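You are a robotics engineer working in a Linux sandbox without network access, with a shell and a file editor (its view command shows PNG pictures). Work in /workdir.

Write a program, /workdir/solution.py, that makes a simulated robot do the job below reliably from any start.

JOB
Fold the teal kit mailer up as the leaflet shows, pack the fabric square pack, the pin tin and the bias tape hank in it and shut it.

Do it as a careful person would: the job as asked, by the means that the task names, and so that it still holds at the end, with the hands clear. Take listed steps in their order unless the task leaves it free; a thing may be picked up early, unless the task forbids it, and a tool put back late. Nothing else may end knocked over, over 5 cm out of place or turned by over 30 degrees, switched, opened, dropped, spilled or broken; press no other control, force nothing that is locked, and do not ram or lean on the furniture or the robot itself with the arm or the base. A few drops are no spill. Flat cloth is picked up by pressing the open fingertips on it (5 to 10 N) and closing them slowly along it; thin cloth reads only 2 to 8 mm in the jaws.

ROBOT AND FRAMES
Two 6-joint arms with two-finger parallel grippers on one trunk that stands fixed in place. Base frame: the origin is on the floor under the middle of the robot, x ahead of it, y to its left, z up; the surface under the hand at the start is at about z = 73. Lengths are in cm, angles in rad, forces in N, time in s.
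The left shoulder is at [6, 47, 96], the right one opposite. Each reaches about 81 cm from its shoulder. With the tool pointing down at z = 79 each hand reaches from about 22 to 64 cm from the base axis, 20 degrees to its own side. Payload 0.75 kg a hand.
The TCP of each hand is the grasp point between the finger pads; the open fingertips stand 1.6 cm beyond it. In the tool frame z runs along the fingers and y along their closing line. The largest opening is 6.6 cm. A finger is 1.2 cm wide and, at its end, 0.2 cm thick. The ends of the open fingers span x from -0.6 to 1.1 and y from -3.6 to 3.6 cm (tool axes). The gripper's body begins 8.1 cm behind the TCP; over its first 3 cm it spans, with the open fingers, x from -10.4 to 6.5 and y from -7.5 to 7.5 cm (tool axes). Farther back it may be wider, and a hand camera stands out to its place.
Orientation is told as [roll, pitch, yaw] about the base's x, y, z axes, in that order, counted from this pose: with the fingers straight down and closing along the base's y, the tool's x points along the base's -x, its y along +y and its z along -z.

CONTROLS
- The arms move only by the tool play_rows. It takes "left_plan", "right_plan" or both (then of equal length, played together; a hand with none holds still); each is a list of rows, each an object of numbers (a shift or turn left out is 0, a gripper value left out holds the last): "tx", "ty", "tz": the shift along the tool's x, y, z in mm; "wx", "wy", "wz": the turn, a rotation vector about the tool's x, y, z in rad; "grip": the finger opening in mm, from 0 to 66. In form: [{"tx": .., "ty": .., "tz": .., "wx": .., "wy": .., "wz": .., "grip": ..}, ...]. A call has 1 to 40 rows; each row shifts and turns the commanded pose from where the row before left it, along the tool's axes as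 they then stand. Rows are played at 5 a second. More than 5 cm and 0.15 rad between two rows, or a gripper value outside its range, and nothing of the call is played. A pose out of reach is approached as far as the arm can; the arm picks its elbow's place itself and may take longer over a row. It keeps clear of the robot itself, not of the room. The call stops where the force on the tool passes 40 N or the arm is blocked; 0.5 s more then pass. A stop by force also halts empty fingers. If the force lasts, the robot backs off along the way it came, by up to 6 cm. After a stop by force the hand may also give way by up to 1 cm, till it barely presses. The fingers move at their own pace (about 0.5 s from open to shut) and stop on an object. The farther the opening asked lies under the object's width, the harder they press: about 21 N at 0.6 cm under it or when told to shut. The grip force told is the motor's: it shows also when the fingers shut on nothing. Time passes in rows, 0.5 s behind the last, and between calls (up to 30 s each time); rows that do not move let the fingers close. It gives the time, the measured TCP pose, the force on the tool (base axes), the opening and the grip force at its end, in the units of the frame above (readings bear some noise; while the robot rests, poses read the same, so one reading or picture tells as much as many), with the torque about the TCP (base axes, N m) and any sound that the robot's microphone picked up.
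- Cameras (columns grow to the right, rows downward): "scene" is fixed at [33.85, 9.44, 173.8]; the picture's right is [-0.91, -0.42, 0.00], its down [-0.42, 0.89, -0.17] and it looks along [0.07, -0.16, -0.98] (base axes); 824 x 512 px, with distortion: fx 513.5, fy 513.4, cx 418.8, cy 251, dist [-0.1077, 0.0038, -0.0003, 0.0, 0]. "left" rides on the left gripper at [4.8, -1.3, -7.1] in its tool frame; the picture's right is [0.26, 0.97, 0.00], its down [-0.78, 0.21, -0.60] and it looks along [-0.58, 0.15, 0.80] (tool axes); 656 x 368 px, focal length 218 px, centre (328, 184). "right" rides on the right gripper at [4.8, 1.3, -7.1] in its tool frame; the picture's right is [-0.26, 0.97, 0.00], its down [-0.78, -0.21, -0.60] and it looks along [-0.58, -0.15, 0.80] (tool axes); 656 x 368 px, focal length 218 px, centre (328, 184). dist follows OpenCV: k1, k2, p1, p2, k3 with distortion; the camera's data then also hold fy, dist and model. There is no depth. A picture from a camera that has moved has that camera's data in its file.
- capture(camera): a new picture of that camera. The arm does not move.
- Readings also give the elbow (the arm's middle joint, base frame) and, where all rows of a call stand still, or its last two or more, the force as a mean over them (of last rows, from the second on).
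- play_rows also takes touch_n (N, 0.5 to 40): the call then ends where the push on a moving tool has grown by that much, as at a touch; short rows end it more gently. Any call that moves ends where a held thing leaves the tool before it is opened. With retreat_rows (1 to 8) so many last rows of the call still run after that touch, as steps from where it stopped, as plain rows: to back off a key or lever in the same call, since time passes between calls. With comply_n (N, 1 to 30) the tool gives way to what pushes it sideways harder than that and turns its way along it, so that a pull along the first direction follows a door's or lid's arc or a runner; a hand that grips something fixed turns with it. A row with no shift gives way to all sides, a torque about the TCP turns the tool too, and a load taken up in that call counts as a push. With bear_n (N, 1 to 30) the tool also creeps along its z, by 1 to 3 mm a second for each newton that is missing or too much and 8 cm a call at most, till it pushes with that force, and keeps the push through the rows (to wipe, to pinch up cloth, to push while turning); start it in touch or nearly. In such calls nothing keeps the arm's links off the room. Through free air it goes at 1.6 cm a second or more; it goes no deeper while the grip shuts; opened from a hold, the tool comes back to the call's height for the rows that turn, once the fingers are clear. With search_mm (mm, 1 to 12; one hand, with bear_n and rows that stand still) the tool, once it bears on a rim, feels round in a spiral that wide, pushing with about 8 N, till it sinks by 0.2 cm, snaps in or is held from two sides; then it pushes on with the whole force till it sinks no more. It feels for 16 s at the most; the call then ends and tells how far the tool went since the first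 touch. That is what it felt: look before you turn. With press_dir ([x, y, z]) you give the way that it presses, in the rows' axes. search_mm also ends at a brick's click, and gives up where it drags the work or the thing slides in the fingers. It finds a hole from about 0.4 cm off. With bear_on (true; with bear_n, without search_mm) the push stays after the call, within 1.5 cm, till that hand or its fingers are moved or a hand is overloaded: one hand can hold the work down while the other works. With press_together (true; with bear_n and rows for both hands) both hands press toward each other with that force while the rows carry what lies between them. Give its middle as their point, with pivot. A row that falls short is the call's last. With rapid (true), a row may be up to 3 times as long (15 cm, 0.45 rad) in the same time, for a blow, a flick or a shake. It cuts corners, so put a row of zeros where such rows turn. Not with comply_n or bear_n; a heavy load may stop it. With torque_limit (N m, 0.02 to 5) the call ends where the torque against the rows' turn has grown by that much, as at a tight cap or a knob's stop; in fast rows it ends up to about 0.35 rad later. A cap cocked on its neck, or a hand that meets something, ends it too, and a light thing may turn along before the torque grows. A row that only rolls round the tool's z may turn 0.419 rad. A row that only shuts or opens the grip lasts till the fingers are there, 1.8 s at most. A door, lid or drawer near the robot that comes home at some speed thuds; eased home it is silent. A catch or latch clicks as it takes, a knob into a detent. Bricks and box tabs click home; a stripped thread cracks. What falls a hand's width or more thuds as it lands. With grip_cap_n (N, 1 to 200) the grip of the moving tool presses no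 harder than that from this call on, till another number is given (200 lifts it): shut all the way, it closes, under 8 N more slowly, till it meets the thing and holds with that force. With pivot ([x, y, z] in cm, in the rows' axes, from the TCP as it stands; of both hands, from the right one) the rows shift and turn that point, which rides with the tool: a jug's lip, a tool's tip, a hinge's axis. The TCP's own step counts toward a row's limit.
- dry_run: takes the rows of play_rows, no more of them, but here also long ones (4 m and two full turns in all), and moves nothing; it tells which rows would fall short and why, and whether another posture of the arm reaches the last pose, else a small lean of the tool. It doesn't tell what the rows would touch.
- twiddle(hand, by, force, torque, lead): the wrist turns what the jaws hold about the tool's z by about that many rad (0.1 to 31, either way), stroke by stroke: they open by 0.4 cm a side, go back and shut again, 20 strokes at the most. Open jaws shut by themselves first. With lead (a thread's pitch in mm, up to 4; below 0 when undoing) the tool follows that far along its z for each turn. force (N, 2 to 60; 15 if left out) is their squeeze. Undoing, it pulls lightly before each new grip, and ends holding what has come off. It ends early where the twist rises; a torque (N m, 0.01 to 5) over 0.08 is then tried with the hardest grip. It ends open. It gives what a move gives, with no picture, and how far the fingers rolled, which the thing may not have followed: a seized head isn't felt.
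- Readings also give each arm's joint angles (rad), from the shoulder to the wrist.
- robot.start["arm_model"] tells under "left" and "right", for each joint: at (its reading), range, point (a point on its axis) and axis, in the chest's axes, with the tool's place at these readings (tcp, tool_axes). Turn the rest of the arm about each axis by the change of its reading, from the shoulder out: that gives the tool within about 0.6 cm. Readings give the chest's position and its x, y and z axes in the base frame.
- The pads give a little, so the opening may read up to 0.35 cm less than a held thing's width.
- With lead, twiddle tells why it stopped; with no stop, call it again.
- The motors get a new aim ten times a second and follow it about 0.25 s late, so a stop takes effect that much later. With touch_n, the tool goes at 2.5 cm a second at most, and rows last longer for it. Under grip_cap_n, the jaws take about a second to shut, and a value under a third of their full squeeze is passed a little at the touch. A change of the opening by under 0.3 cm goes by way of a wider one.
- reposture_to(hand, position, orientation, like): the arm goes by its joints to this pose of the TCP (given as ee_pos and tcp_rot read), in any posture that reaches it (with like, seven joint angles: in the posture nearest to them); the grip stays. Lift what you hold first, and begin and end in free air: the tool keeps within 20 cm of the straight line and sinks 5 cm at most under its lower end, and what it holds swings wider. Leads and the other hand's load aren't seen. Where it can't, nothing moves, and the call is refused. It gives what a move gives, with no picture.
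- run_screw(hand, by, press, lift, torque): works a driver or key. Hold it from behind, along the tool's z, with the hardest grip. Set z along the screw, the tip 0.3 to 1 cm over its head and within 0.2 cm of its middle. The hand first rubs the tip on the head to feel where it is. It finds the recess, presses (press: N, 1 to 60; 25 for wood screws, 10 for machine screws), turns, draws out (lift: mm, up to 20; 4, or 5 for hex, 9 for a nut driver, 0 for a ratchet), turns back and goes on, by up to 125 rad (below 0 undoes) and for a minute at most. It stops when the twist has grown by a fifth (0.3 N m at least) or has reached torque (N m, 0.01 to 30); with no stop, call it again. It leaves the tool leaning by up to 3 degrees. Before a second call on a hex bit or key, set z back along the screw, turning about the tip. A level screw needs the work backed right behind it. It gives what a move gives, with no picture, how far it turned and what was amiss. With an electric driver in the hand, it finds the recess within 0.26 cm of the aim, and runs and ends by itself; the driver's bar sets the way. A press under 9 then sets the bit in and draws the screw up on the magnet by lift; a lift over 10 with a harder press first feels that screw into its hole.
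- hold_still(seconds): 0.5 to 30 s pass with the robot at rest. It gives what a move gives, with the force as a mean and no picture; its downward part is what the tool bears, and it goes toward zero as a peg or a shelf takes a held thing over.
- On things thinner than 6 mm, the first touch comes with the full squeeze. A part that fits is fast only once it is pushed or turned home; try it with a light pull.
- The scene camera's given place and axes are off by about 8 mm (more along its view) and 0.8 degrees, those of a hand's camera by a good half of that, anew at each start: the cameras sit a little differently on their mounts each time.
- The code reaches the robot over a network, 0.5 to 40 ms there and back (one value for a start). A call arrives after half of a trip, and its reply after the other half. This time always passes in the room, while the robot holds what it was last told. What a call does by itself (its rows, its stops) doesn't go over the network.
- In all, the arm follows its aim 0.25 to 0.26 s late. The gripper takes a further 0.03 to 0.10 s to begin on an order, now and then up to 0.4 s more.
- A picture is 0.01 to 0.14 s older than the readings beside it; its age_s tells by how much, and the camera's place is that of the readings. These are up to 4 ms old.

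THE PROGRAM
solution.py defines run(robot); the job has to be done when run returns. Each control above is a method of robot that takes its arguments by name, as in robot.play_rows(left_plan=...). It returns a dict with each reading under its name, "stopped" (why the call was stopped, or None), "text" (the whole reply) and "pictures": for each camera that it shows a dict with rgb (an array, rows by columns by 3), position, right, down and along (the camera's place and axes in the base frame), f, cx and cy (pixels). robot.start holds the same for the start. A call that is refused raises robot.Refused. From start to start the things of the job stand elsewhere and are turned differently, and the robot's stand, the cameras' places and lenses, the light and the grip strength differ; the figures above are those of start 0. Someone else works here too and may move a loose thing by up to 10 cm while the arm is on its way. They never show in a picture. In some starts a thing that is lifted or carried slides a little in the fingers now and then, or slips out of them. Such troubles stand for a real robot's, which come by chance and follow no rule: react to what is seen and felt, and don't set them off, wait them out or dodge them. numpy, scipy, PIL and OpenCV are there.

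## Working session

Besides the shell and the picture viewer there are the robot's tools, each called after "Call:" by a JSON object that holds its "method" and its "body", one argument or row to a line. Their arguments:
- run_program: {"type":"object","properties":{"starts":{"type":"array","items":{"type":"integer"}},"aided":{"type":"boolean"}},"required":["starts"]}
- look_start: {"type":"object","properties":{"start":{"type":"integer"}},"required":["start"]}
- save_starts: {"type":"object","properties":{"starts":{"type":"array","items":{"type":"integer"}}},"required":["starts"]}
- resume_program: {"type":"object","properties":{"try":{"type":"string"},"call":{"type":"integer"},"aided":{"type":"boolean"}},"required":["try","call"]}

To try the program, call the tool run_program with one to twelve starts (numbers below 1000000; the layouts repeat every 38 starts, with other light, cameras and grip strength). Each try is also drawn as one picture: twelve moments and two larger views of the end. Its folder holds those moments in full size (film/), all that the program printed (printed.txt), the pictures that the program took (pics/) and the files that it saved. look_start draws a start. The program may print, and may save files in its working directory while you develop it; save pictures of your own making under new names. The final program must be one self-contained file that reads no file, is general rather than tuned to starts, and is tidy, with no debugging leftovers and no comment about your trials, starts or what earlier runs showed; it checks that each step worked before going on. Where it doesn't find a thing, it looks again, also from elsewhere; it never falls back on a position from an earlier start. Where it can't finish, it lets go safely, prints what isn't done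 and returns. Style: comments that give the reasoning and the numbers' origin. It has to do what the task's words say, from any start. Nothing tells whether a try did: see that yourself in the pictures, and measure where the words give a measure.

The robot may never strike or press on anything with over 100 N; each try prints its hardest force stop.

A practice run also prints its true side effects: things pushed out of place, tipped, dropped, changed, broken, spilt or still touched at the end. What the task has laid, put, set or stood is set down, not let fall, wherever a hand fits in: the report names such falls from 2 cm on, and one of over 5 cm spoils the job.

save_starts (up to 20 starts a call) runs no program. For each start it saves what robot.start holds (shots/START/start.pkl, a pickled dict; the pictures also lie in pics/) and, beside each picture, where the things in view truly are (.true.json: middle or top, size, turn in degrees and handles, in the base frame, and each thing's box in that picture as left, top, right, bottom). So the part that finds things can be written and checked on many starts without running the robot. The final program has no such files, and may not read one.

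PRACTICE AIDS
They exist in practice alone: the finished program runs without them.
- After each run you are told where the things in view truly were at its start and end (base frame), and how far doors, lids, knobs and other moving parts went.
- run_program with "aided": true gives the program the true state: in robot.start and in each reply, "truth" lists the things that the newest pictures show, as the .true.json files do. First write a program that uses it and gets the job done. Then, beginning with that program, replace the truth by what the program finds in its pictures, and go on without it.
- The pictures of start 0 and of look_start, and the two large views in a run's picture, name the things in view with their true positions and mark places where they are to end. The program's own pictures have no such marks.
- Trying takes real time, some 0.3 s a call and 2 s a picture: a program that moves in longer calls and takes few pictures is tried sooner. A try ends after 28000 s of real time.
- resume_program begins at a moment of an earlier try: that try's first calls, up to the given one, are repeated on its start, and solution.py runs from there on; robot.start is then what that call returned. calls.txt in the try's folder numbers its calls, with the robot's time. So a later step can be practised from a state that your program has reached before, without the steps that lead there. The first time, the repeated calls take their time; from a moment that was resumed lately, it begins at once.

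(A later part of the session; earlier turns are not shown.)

View /workdir/tmp/m0.png

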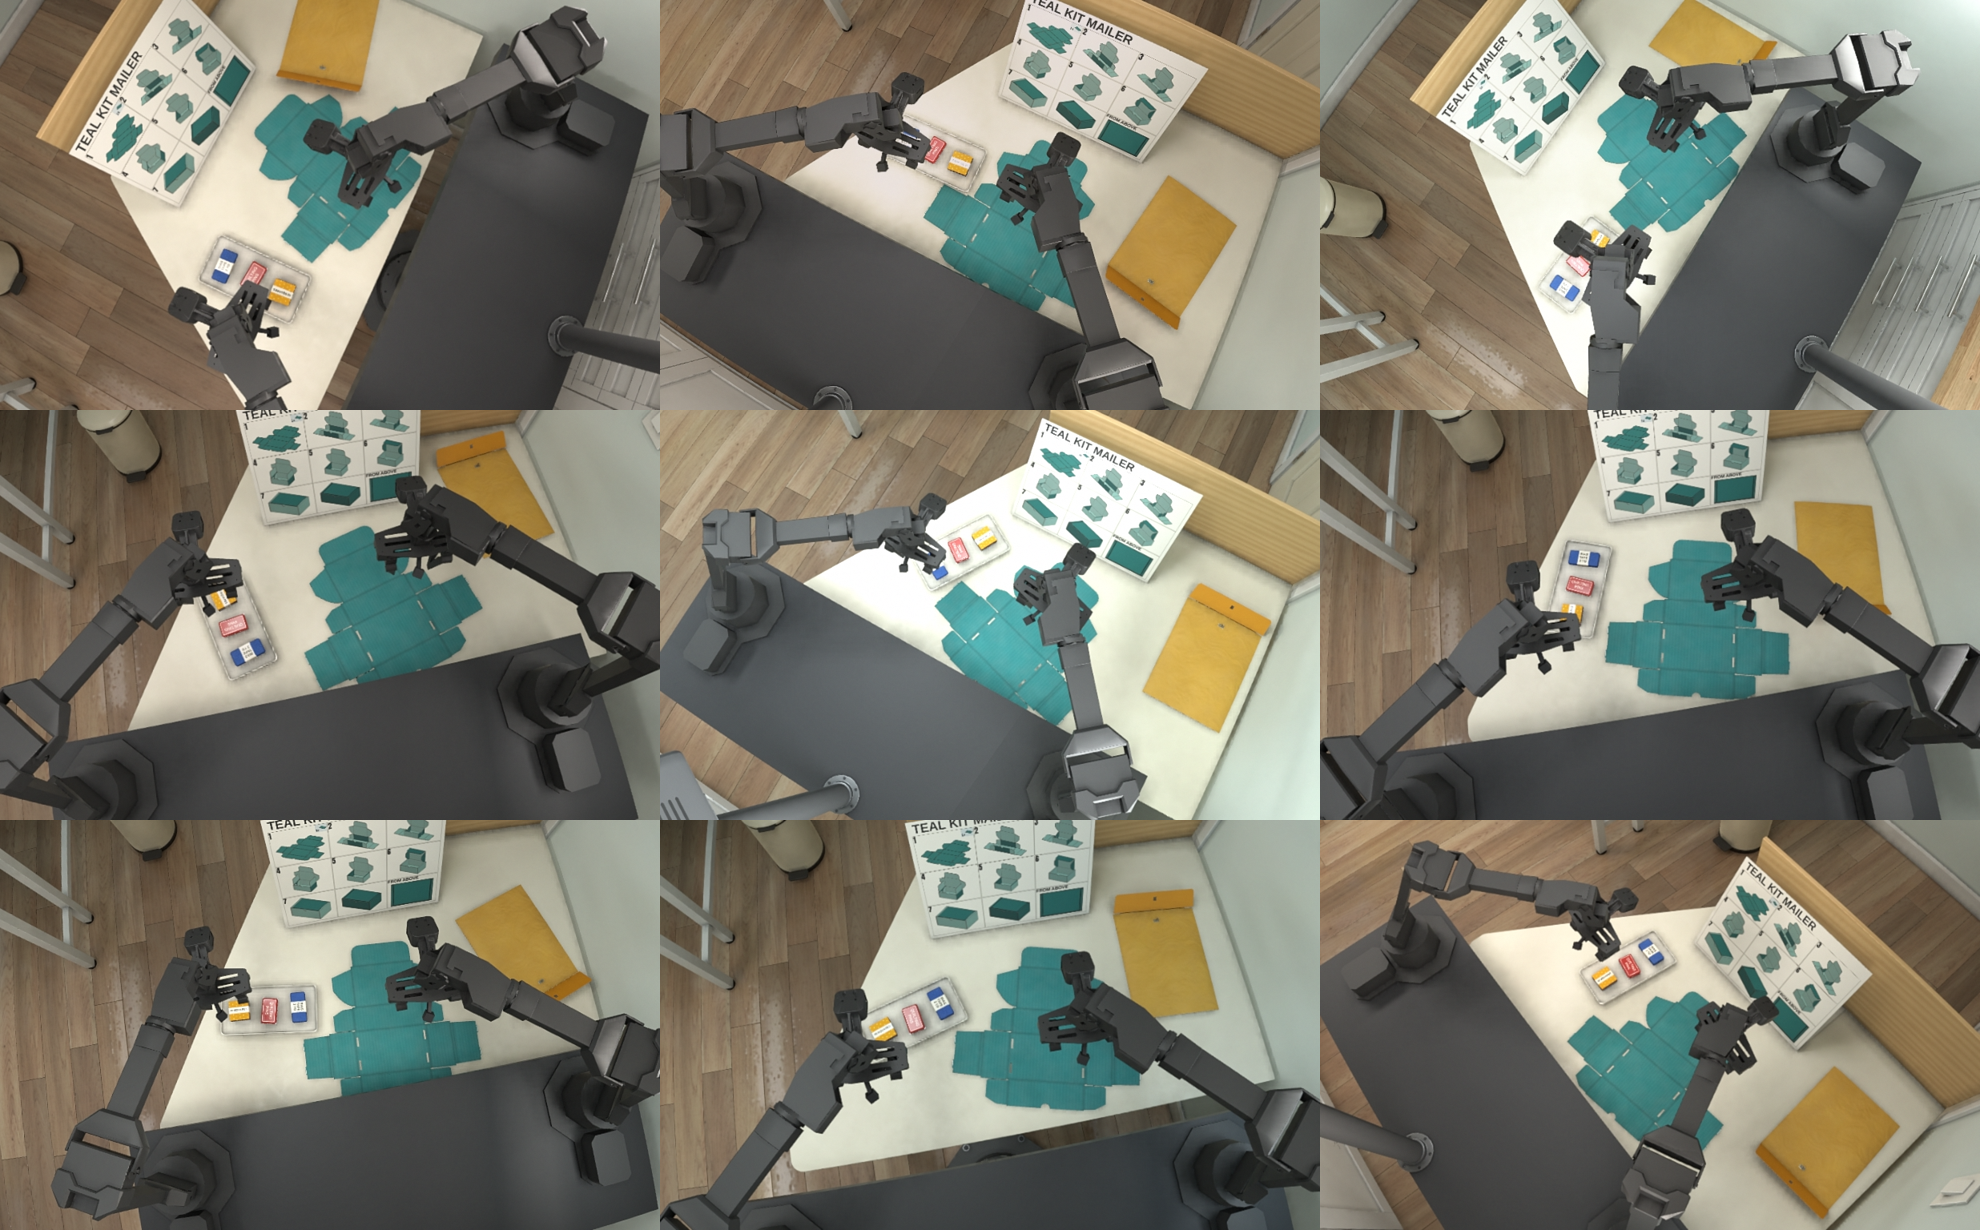

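```bash
cd /workdir; python3 - <<'E'
from PIL import Image
im=Image.open('shots/1/pics/000_scene.png').crop((410,0,700,220)).resize((1450,1100),Image.LANCZOS); im.save('tmp/a.png')
for k in (0,):
    W=Image.new('RGB',(656*3,368*4))
    for j in range(12):
        W.paste(Image.open(f'/workdir/shots/{k+j}/pics/000_right.png').rotate(180),(656*(j%3),368*(j//3)))
    W.save(f'/workdir/tmp/b.png')
E
```

```text
(no output)
```

View /workdir/tmp/a.png

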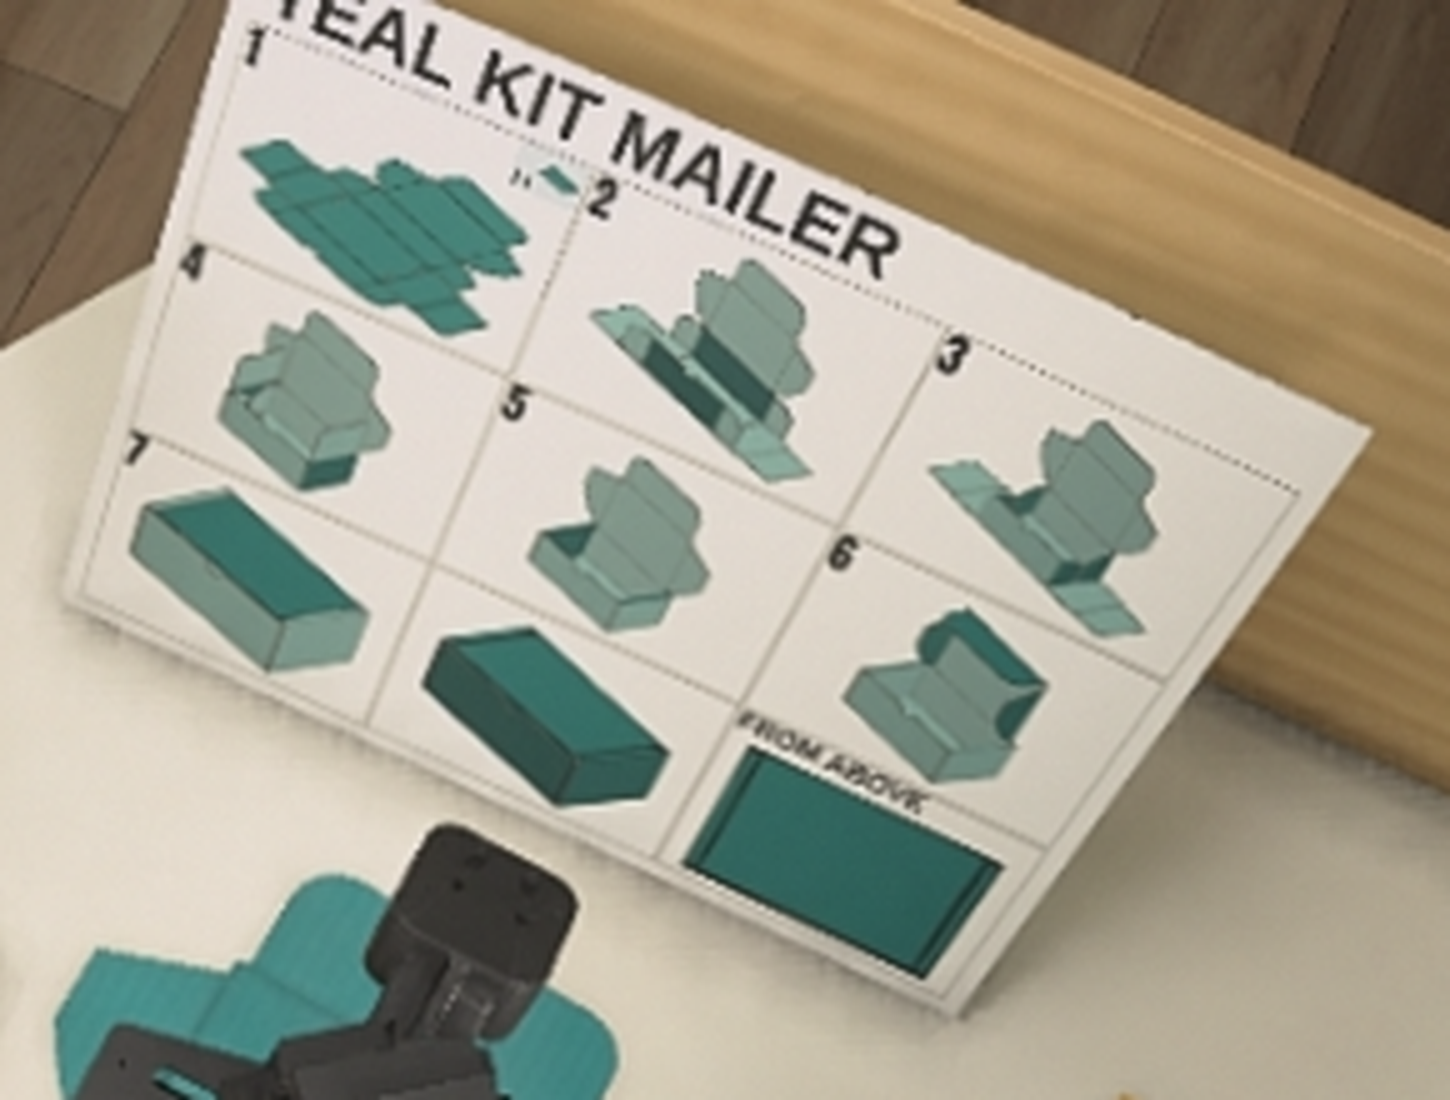

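View /workdir/tmp/b.png

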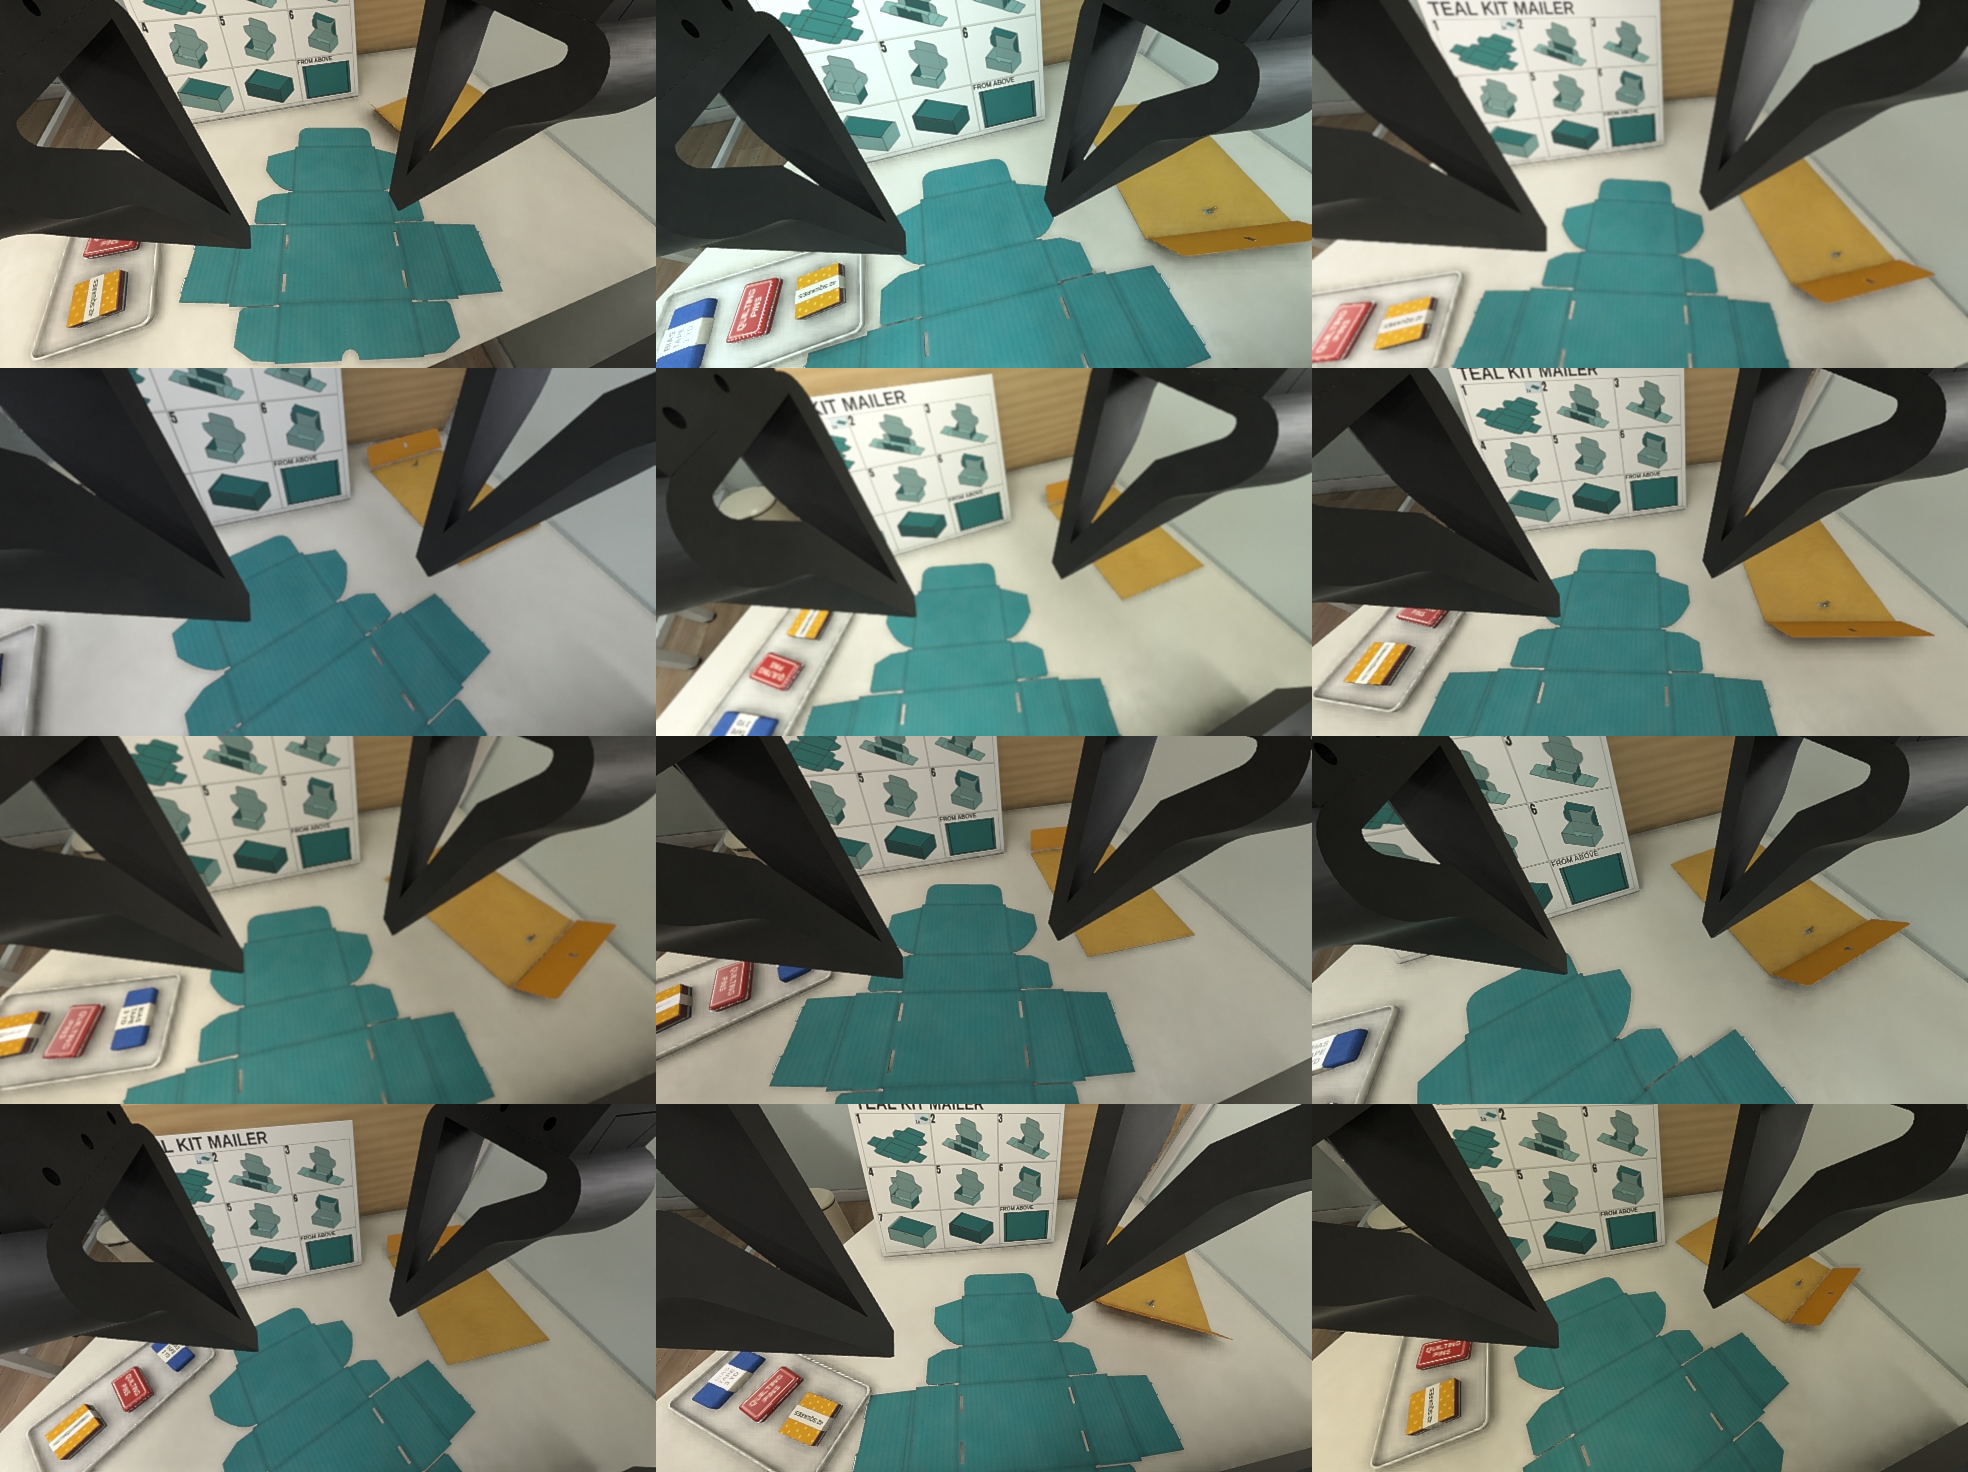

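```bash
cd /workdir; mkdir -p dev; cat > dev/lib0.py <<'E'
import numpy as np, cv2, json, pickle, time
from scipy.spatial.transform import Rotation as Rot
np.set_printoptions(precision=2, suppress=True, linewidth=160)
R0 = np.diag([-1., 1., -1.])
def rpy2R(r): return Rot.from_euler('xyz', r).as_matrix() @ R0
def R2rpy(R): return Rot.from_matrix(R @ R0.T).as_euler('xyz')
class Bot:
    def __init__(s, robot):
        s.r = robot; s.last = robot.start
        s.cmd = {h: s.pose(h) for h in ('left', 'right')}
    def pose(s, h): return np.array(s.last[h + '_ee_pos']), rpy2R(s.last[h + '_tcp_rot'])
    def rows(s, h, p, R, n, grip=None):
        p0, Ra = s.cmd[h]; p = np.array(p, float)
        rv = Rot.from_matrix(Ra.T @ R).as_rotvec() / n
        out = []; Rc = Ra
        for i in range(n):
            d = Rc.T @ (p - p0) / n * 10
            row = dict(tx=d[0], ty=d[1], tz=d[2], wx=rv[0], wy=rv[1], wz=rv[2])
            if grip is not None: row['grip'] = grip
            out.append({k: float(v) for k, v in row.items()}); Rc = Rc @ Rot.from_rotvec(rv).as_matrix()
        return out
    def go(s, h, p, R, grip=None, step=3., **kw):
        p0, Ra = s.cmd[h]
        n = int(max(1, np.ceil(np.linalg.norm(np.array(p) - p0) / step), np.ceil(np.linalg.norm(Rot.from_matrix(Ra.T @ R).as_rotvec()) / .13)))
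        s.last = s.r.play_rows(**{h + '_plan': s.rows(h, p, R, n, grip)}, **kw)
        s.cmd[h] = (np.array(p, float), R)
        q, Q = s.pose(h)
        print(h, 'want', np.array(p), 'err', q - p, 'rot', Rot.from_matrix(Q @ R.T).as_rotvec(), 'F', s.last[h + '_ft_force'], s.last['stopped'], 't', s.last['t'])
        return s.last
E
cat > dev/e1.py <<'E'
def run(robot):
    b = Bot(robot)
    print(json.dumps(robot.start.get('truth')))
    r = b.go('right', [30, -14, 105], rpy2R([0, 0, 0]))
    print(r['text']); print(r.keys()); print(r.get('truth'))
    r = b.go('right', [30, -14, 105], rpy2R([0, 0, 0]))
    r = b.go('right', [40, -14, 100], rpy2R([0, 0.3, -0.26]))
    r = robot.capture(camera='right'); print(r['text']); print(r.keys()); print(json.dumps(r.get('truth')))
    r = b.go('right', [52, -16, 95], rpy2R([0, 0.55, -0.26]))
    r = robot.capture(camera='right')
    r = b.go('right', [40, -16, 90], rpy2R([0, 0.55, -0.26]))
    r = robot.capture(camera='right')
    r = b.go('right', [62, -16, 90], rpy2R([0, -0.3, -0.26]))
    r = robot.capture(camera='right')
    r = b.go('right', [30, -45, 100], rpy2R([0, 0, 0]))
    r = robot.capture(camera='scene');print(json.dumps(r.get('truth')))
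    # the left hand seen by the right camera
    b.go('left', [45, 2, 90], rpy2R([0, 0, 0]), grip=0)
    b.go('right', [35, -18, 90], rpy2R([0, -0.3, 1.0]))
    r = robot.capture(camera='right')
    b.go('left', [45, 2, 90], rpy2R([0, 0, 1.0]), grip=30)
    r = robot.capture(camera='right')
    r = robot.capture(camera='left')
    r = robot.capture(camera='scene')
E
cat dev/lib0.py dev/e1.py > solution.py
```

```text
(no output)
```

Call:
{"method": "run_program", "body": {
  "starts": [0],
  "aided": true
}}

```text
start 0: the program ran to its end; ended at 20 s after 19 calls; force stops 0; side effects: none; picture: runs/003_start0/film.png
truly, at the start (base frame, cm): teal kit mailer middle [37.0, -14.0, 73.1], turned -105.0 degrees; fabric square pack middle [41.3, 18.1, 74.2], turned -85.0 degrees; teal kit mailer inside top [37.4, -14.1, 73.3], turned -105.0 degrees; pin tin middle [49.1, 17.9, 74.2], turned -94.0 degrees; bias tape hank middle [56.6, 18.7, 74.2], turned -86.0 degrees; notions tray middle [48.8, 18.3, 73.6], turned -89.0 degrees; teal kit mailer front wall middle [28.5, -11.7, 73.1], turned to 0.0 degrees (shut 90.0, open 0.0); teal kit mailer left front ear middle [31.6, -0.6, 73.1], turned to -0.0 degrees (shut 90.0, open 0.0); teal kit mailer left outer wall middle [40.3, -1.9, 73.1], turned to -0.0 degrees (shut 90.0, open 0.0); teal kit mailer left wall top middle [41.2, 1.5, 73.1], turned to 0.0 degrees (shut 90.0, open 0.0); teal kit mailer back wall middle [45.5, -16.3, 73.1], turned to -0.0 degrees (shut 90.0, open 0.0); teal kit mailer left back ear middle [48.4, -5.1, 73.1], turned to 0.0 degrees (shut 90.0, open 0.0); teal kit mailer left inner wall middle [42.1, 4.8, 73.1], turned to 0.0 degrees (shut 90.0, open 0.0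); teal kit mailer right front ear middle [25.6, -22.8, 73.1], turned to -0.0 degrees (shut 90.0, open 0.0); teal kit mailer right outer wall middle [33.7, -26.0, 73.1], turned to -0.0 degrees (shut 90.0, open 0.0); teal kit mailer right back ear middle [42.3, -27.3, 73.1], turned to 0.0 degrees (shut 90.0, open 0.0)
truly, at the end (base frame, cm): teal kit mailer middle [37.0, -14.0, 73.1], turned -105.0 degrees; fabric square pack middle [41.3, 18.1, 74.2], turned -85.0 degrees; teal kit mailer inside top [37.4, -14.1, 73.3], turned -105.0 degrees; pin tin middle [49.1, 17.9, 74.2], turned -94.0 degrees; bias tape hank middle [56.6, 18.7, 74.2], turned -86.0 degrees; teal kit mailer left inner wall middle [42.1, 4.8, 73.1], turned to 0.0 degrees (shut 90.0, open 0.0); teal kit mailer left wall top middle [41.2, 1.5, 73.1], turned to 0.0 degrees (shut 90.0, open 0.0); teal kit mailer left outer wall middle [40.3, -1.9, 73.1], turned to -0.0 degrees (shut 90.0, open 0.0); teal kit mailer right front ear middle [25.6, -22.8, 73.1], turned to -0.0 degrees (shut 90.0, open 0.0); teal kit mailer left back ear middle [48.4, -5.1, 73.1], turned to 0.0 degrees (shut 90.0, open 0.0); teal kit mailer front wall middle [28.5, -11.7, 73.1], turned to 0.0 degrees (shut 90.0, open 0.0); teal kit mailer right outer wall middle [33.7, -26.0, 73.1], turned to -0.0 degrees (shut 90.0, open 0.0); teal kit mailer left front ear middle [31.6, -0.6, 73.1], turned to -0.0 degrees (shut 90.0, open 0.0); teal kit mailer right inner wall middle [31.9, -32.7, 73.1], turned to 0.0 degrees (shut 90.0, open 0.0); teal kit mailer right back ear middle [42.3, -27.3, 73.1], turned to 0.0 degrees (shut 90.0, open 0.0); teal kit mailer back wall middle [45.5, -16.3, 73.1], turned to -0.0 degrees (shut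 90.0, open 0.0)
truly, parts that move: teal kit mailer front wall turns from 90 (shut) to 0 (open) degrees: 0 at the start, 0 to 0 on the way, 0 at the end; teal kit mailer left front ear turns from 90 (shut) to 0 (open) degrees: -0 at the start, -0 to -0 on the way, -0 at the end; teal kit mailer left outer wall turns from 90 (shut) to 0 (open) degrees: -0 at the start, -0 to -0 on the way, -0 at the end; teal kit mailer left wall top turns from 90 (shut) to 0 (open) degrees: 0 at the start, 0 to 0 on the way, 0 at the end; teal kit mailer back wall turns from 90 (shut) to 0 (open) degrees: -0 at the start, -0 to -0 on the way, -0 at the end; teal kit mailer left back ear turns from 90 (shut) to 0 (open) degrees: 0 at the start, 0 to 0 on the way, 0 at the end; teal kit mailer left inner wall turns from 90 (shut) to 0 (open) degrees: 0 at the start, 0 to 0 on the way, 0 at the end; teal kit mailer right front ear turns from 90 (shut) to 0 (open) degrees: -0 at the start, -0 to -0 on the way, -0 at the end
, "centre": [48.8, 18.3, 73.6], "size": [12.5, 25.0, 1.2], "yaw": -89.0, "tilt": 0, "foot_top_z": [73.0, 74.2]}, {"name": "teal kit mailer left inner wall", "centre": [42.1, 4.8, 73.1], "handles": [[42.7, 7.0, 73.1]], "moves": "turns", "axis": [0.96, -0.26, 0.0], "pivot": [41.3, 1.8, 73.1], "now": 0.0, "shut_open": [90.0, 0.0]}, {"name": "teal kit mailer right inner wall", "centre": [31.9, -32.7, 73.1], "handles": [[31.3, -34.9, 73.1]], "moves": "turns", "axis": [-0.96, 0.26, 0.0], "pivot": [32.7, -29.7, 73.1], "now": 0.0, "shut_open": [90.0, 0.0]}, {"name": "teal kit mailer right wall top", "centre": [32.8, -29.4, 73.1], "moves": "turns", "axis": [-0.96, 0.26, 0.0], "pivot": [32.9, -29.0, 73.1], "now": 0.0, "shut_open": [90.0, 0.0]}, {"name": "teal kit mailer left wall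 top", "centre": [41.2, 1.5, 73.1], "moves": "turns", "axis": [0.96, -0.26, 0.0], "pivot": [41.1, 1.1, 73.1], "now": 0.0, "shut_open": [90.0, 0.0]}, {"name": "teal kit mailer right outer wall", "centre": [33.7, -26.0, 73.1], "moves": "turns", "axis": [-0.96, 0.26, 0.0], "pivot": [34.5, -23.0, 73.1], "now": -0.0, "shut_open": [90.0, 0.0]}, {"name": "teal kit mailer right front ear", "centre": [25.6, -22.8, 73.1], "handles": [[25.5, -24.7, 73.1]], "moves": "turns", "axis": [-0.96, 0.26, 0.0], "pivot": [26.1, -20.3, 73.1], "now": -0.0, "shut_open": [90.0, 0.0]}, {"name": "teal kit mailer left outer wall", "centre": [40.3, -1.9, 73.1], "moves": "turns", "axis": [0.96, -0.26, 0.0], "pivot": [39.4, -5.0, 73.1], "now": -0.0, "shut_open": [90.0, 0.0]}, {"name": "teal kit mailer left front ear", "centre": [31.6, -0.6, 73.1], "handles": [[32.5, 1.2, 73.1]], "moves": "turns", "axis": [0.96, -0.26, 0.0], "pivot": [30.8, -3.0, 73.1], "now": -0.0, "shut_open": [90.0, 0.0]}, {"name": "teal kit mailer right back ear", "centre": [42.3, -27.3, 73.1], "handles": [[41.4, -29.1, 73.1]], "moves": "turns", "axis": [-0.96, 0.26, 0.0], "pivot": [43.2, -25.0, 73.1], "now": 0.0, "shut_open": [90.0, 0.0]}, {"name": "teal kit mailer left back ear", "centre": [48.4, -5.1, 73.1], "handles": [[48.5, -3.2, 73.1]], "moves": "turns", "axis": [0.96, -0.26, 0.0], "pivot": [47.9, -7.6, 73.1], "now": 0.0, "shut_open": [90.0, 0.0]}]
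left want [45  2 90] err [0.15 1.28 0.5 ] rot [ 0.01 -0.   -0.  ] F [-4.4, 6.2, -0.3] None t 14.6
right want [ 35 -18  90] err [-4.42  0.04  0.44] rot [-0.02 -0.09 -0.01] F [-4.0, -5.7, 0.5] None t 17.3
left want [45  2 90] err [ 0.13  1.3  -0.08] rot [ 0.01  0.   -0.01] F [6.6, -6.5, 0.5] None t 19.5
```

```bash
cd /workdir; ls -R runs/003_start0; cut -c1-400 runs/003_start0/printed.txt; cat runs/003_start0/calls.txt | cut -c1-200
```

```text
runs/003_start0:
calls.txt
film
film.png
pics
printed.txt
solution.py

runs/003_start0/film:
00_0s.png
01_7s.png
02_7s.png
03_12s.png
04_12s.png
05_12s.png
06_12s.png
07_19s.png
08_19s.png
09_20s.png
10_20s.png
11_20s.png

runs/003_start0/pics:
000_left.json
000_left.png
000_right.json
000_right.png
000_scene.json
000_scene.png
004_right.json
004_right.png
006_right.json
006_right.png
009_right.json
009_right.png
011_right.json
011_right.png
014_scene.json
014_scene.png
017_right.json
017_right.png
020_right.json
020_right.png
021_left.json
021_left.png
022_scene.json
022_scene.png
[{"name": "teal kit mailer", "centre": [37.0, -14.0, 73.1], "size": [18.6, 11.3, 0.3], "yaw": -105.0, "tilt": 0, "foot_top_z": [73.0, 73.3]}, {"name": "fabric square pack", "centre": [41.3, 18.1, 74.2], "size": [5.1, 5.1, 1.7], "yaw": -85.0, "tilt": 0, "foot_top_z": [73.4, 75.1]}, {"name": "teal kit mailer inside", "top": [37.4, -14.1, 73.3], "size": [14.2, 8.6], "yaw": -105.0}, {"name": "pin tin"
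right want [ 30 -14 105] err [ 0.26  0.04 -0.25] rot [-0.  0. -0.] F [6.2, 9.2, 3.0] None t 1.2
t: 1.2
left_ee_pos: [42.62, 24.69, 96.2]
left_tcp_rot: [0.014, 0.018, -0.003]
left_ft_force: [0.1, 1.2, 0.1]
left_moment: [-0.09, 0.06, -0.03]
left_grip_width: 6.62
left_finger_force: 0.1
left_joint angles: [0.55, 0.284, 0.0, 1.52, -0.003, 1.36, 0.546]
left_elbow: [18.06, 39.69, 122.99]
right_ee_pos: [30.26, -13.96, 104.75]
right_tcp_rot: [-0.002, 0.002, -0.002]
right_ft_force: [6.2, 9.2, 3.0]
right_moment: [0.04, 0.07, 0.03]
right_grip_width: 6.58
right_finger_force: 0.1
right_joint angles: [0.937, 0.175, 0.0, 1.388, 0.0, 1.581, 0.939]
right_elbow: [12.55, -38.21, 124.62]
right joints allow a turn about the tool's z of: [2.094, -3.84]
chest position: [0.02, -0.0, 96.01]
chest axes: [[1.0, 0.0, 0.0], [0.0, 1.0, 0.0], [0.0, 0.0, 1.0]]
dict_keys(['stopped', 'text', 't', 'left_ee_pos', 'left_tcp_rot', 'left_ft_force', 'left_moment', 'left_grip_width', 'left_finger_force', 'left_joint angles', 'left_elbow', 'right_ee_pos', 'right_tcp_rot', 'right_ft_force', 'right_moment', 'right_grip_width', 'right_finger_force', 'right_joint angles', 'right_elbow', "right joints allow a turn about the tool's z of", 'chest position', 'chest axes'
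[{'name': 'teal kit mailer', 'centre': [37.0, -14.0, 73.1], 'size': [18.6, 11.3, 0.3], 'yaw': -105.0, 'tilt': 0, 'foot_top_z': [73.0, 73.3]}, {'name': 'fabric square pack', 'centre': [41.3, 18.1, 74.2], 'size': [5.1, 5.1, 1.7], 'yaw': -85.0, 'tilt': 0, 'foot_top_z': [73.4, 75.1]}, {'name': 'teal kit mailer inside', 'top': [37.4, -14.1, 73.3], 'size': [14.2, 8.6], 'yaw': -105.0}, {'name': 'pin tin'
right want [ 30 -14 105] err [ 0.23 -0.01 -0.28] rot [-0.  0. -0.] F [7.8, 8.8, 3.7] None t 1.9
right want [ 40 -14 100] err [-0.04 -0.29  0.32] rot [ 0.   -0.    0.01] F [-10.8, -8.7, -3.8] None t 3.4
taken
dict_keys(['stopped', 'text', 'taken', 'truth', 'pictures'])
[{"name": "teal kit mailer", "centre": [37.0, -14.0, 73.1], "size": [18.6, 11.3, 0.3], "yaw": -105.0, "tilt": 0, "foot_top_z": [73.0, 73.3]}, {"name": "fabric square pack", "centre": [41.3, 18.1, 74.2], "size": [5.1, 5.1, 1.7], "yaw": -85.0, "tilt": 0, "foot_top_z": [73.4, 75.1]}, {"name": "teal kit mailer inside", "top": [37.4, -14.1, 73.3], "size": [14.2, 8.6], "yaw": -105.0}, {"name": "pin tin"
right want [ 52 -16  95] err [-5.11  0.77  2.13] rot [-0.02 -0.1   0.  ] F [-6.4, -3.3, 0.9] None t 4.8
right want [ 40 -16  90] err [-4.26  0.38  0.44] rot [-0.03 -0.09 -0.01] F [10.2, 7.6, -0.9] None t 6.6
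right want [ 62 -16  90] err [-4.71  0.64  2.75] rot [-0.02 -0.08  0.01] F [-12.2, -10.3, -1.5] None t 8.8
right want [ 30 -45 100] err [-5.3   0.81  0.48] rot [-0.01 -0.11 -0.  ] F [5.0, 1.8, 2.2] None t 12.3
[{"name": "teal kit mailer", "centre": [37.0, -14.0, 73.1], "size": [18.6, 11.3, 0.3], "yaw": -105.0, "tilt": 0, "foot_top_z": [73.0, 73.3]}, {"name": "fabric square pack", "centre": [41.3, 18.1, 74.2], "size": [5.1, 5.1, 1.7], "yaw": -85.0, "tilt": 0, "foot_top_z": [73.4, 75.1]}, {"name": "teal kit mailer inside", "top": [37.4, -14.1, 73.3], "size": [14.2, 8.6], "yaw": -105.0}, {"name": "pin tin"
left want [45  2 90] err [0.15 1.28 0.5 ] rot [ 0.01 -0.   -0.  ] F [-4.4, 6.2, -0.3] None t 14.6
right want [ 35 -18  90] err [-4.42  0.04  0.44] rot [-0.02 -0.09 -0.01] F [-4.0, -5.7, 0.5] None t 17.3
left want [45  2 90] err [ 0.13  1.3  -0.08] rot [ 0.01  0.   -0.01] F [6.6, -6.5, 0.5] None t 19.5
1 1.2 s play_rows
2 1.9 s play_rows
3 3.4 s play_rows
4 3.4 s capture
5 4.8 s play_rows
6 4.9 s capture
7 6.6 s play_rows
8 6.7 s capture
9 8.8 s play_rows
10 8.8 s capture
11 12.3 s play_rows
12 12.4 s capture
13 14.6 s play_rows
14 17.3 s play_rows
15 17.3 s capture
16 19.5 s play_rows
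17 19.5 s capture
18 19.6 s capture
19 19.6 s capture
```

View /workdir/runs/003_start0/film.png

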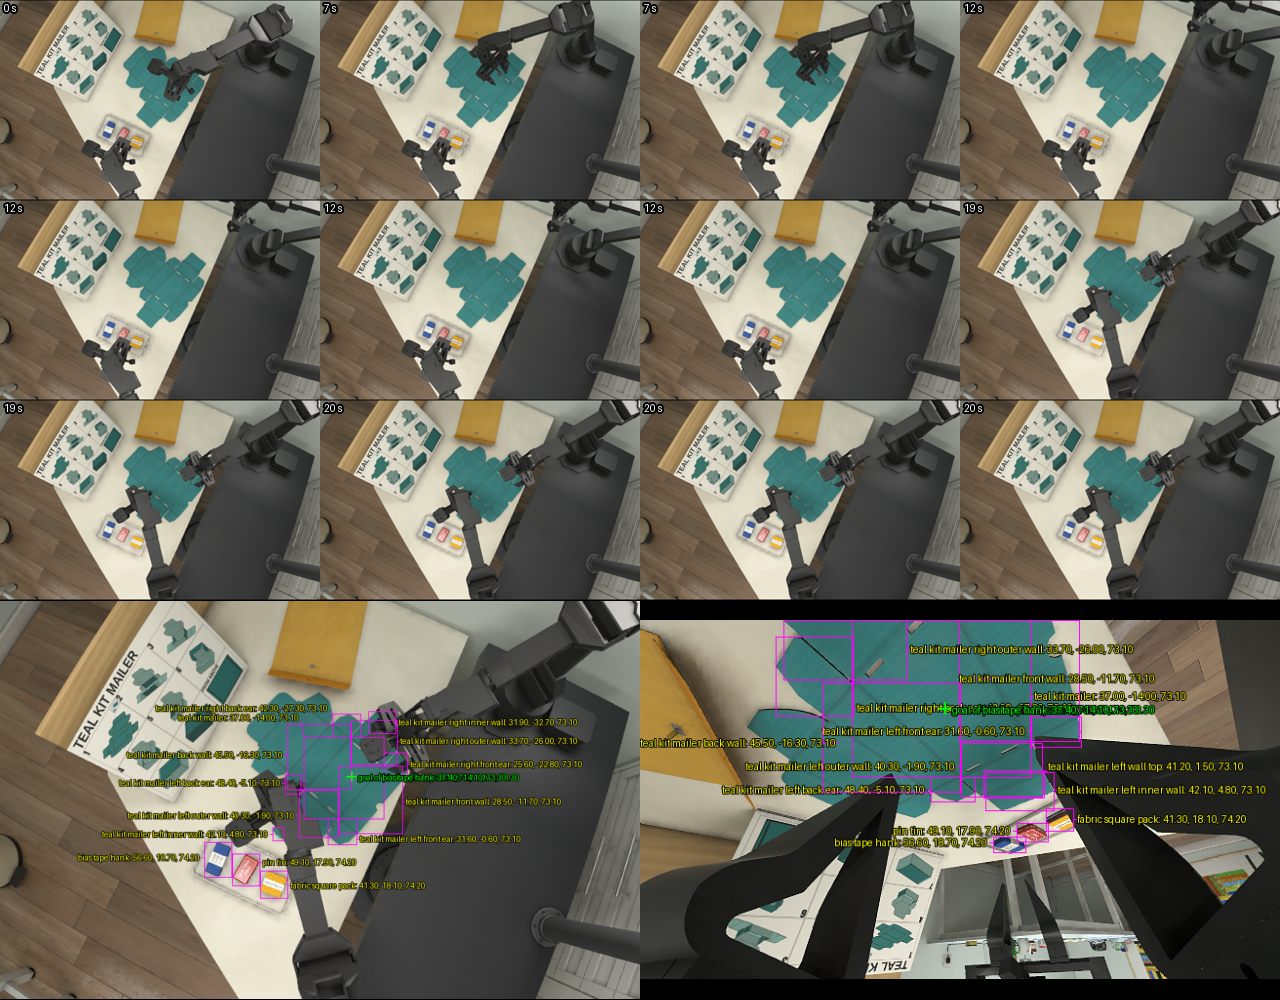

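```bash
cd /workdir; python3 - <<'E'
from PIL import Image
d='runs/003_start0/pics/'
W=Image.new('RGB',(984*2,552*3))
for j,n in enumerate(['004_right','006_right','011_right','017_right','020_right','021_left']):
    W.paste(Image.open(d+n+'.png').rotate(180).resize((984,552),Image.LANCZOS),(984*(j%2),552*(j//2)))
W.save('tmp/a.png')
Image.open(d+'014_scene.png').crop((280,80,560,360)).resize((1120,1120),Image.LANCZOS).save('tmp/b.png')
E
```

```text
(no output)
```

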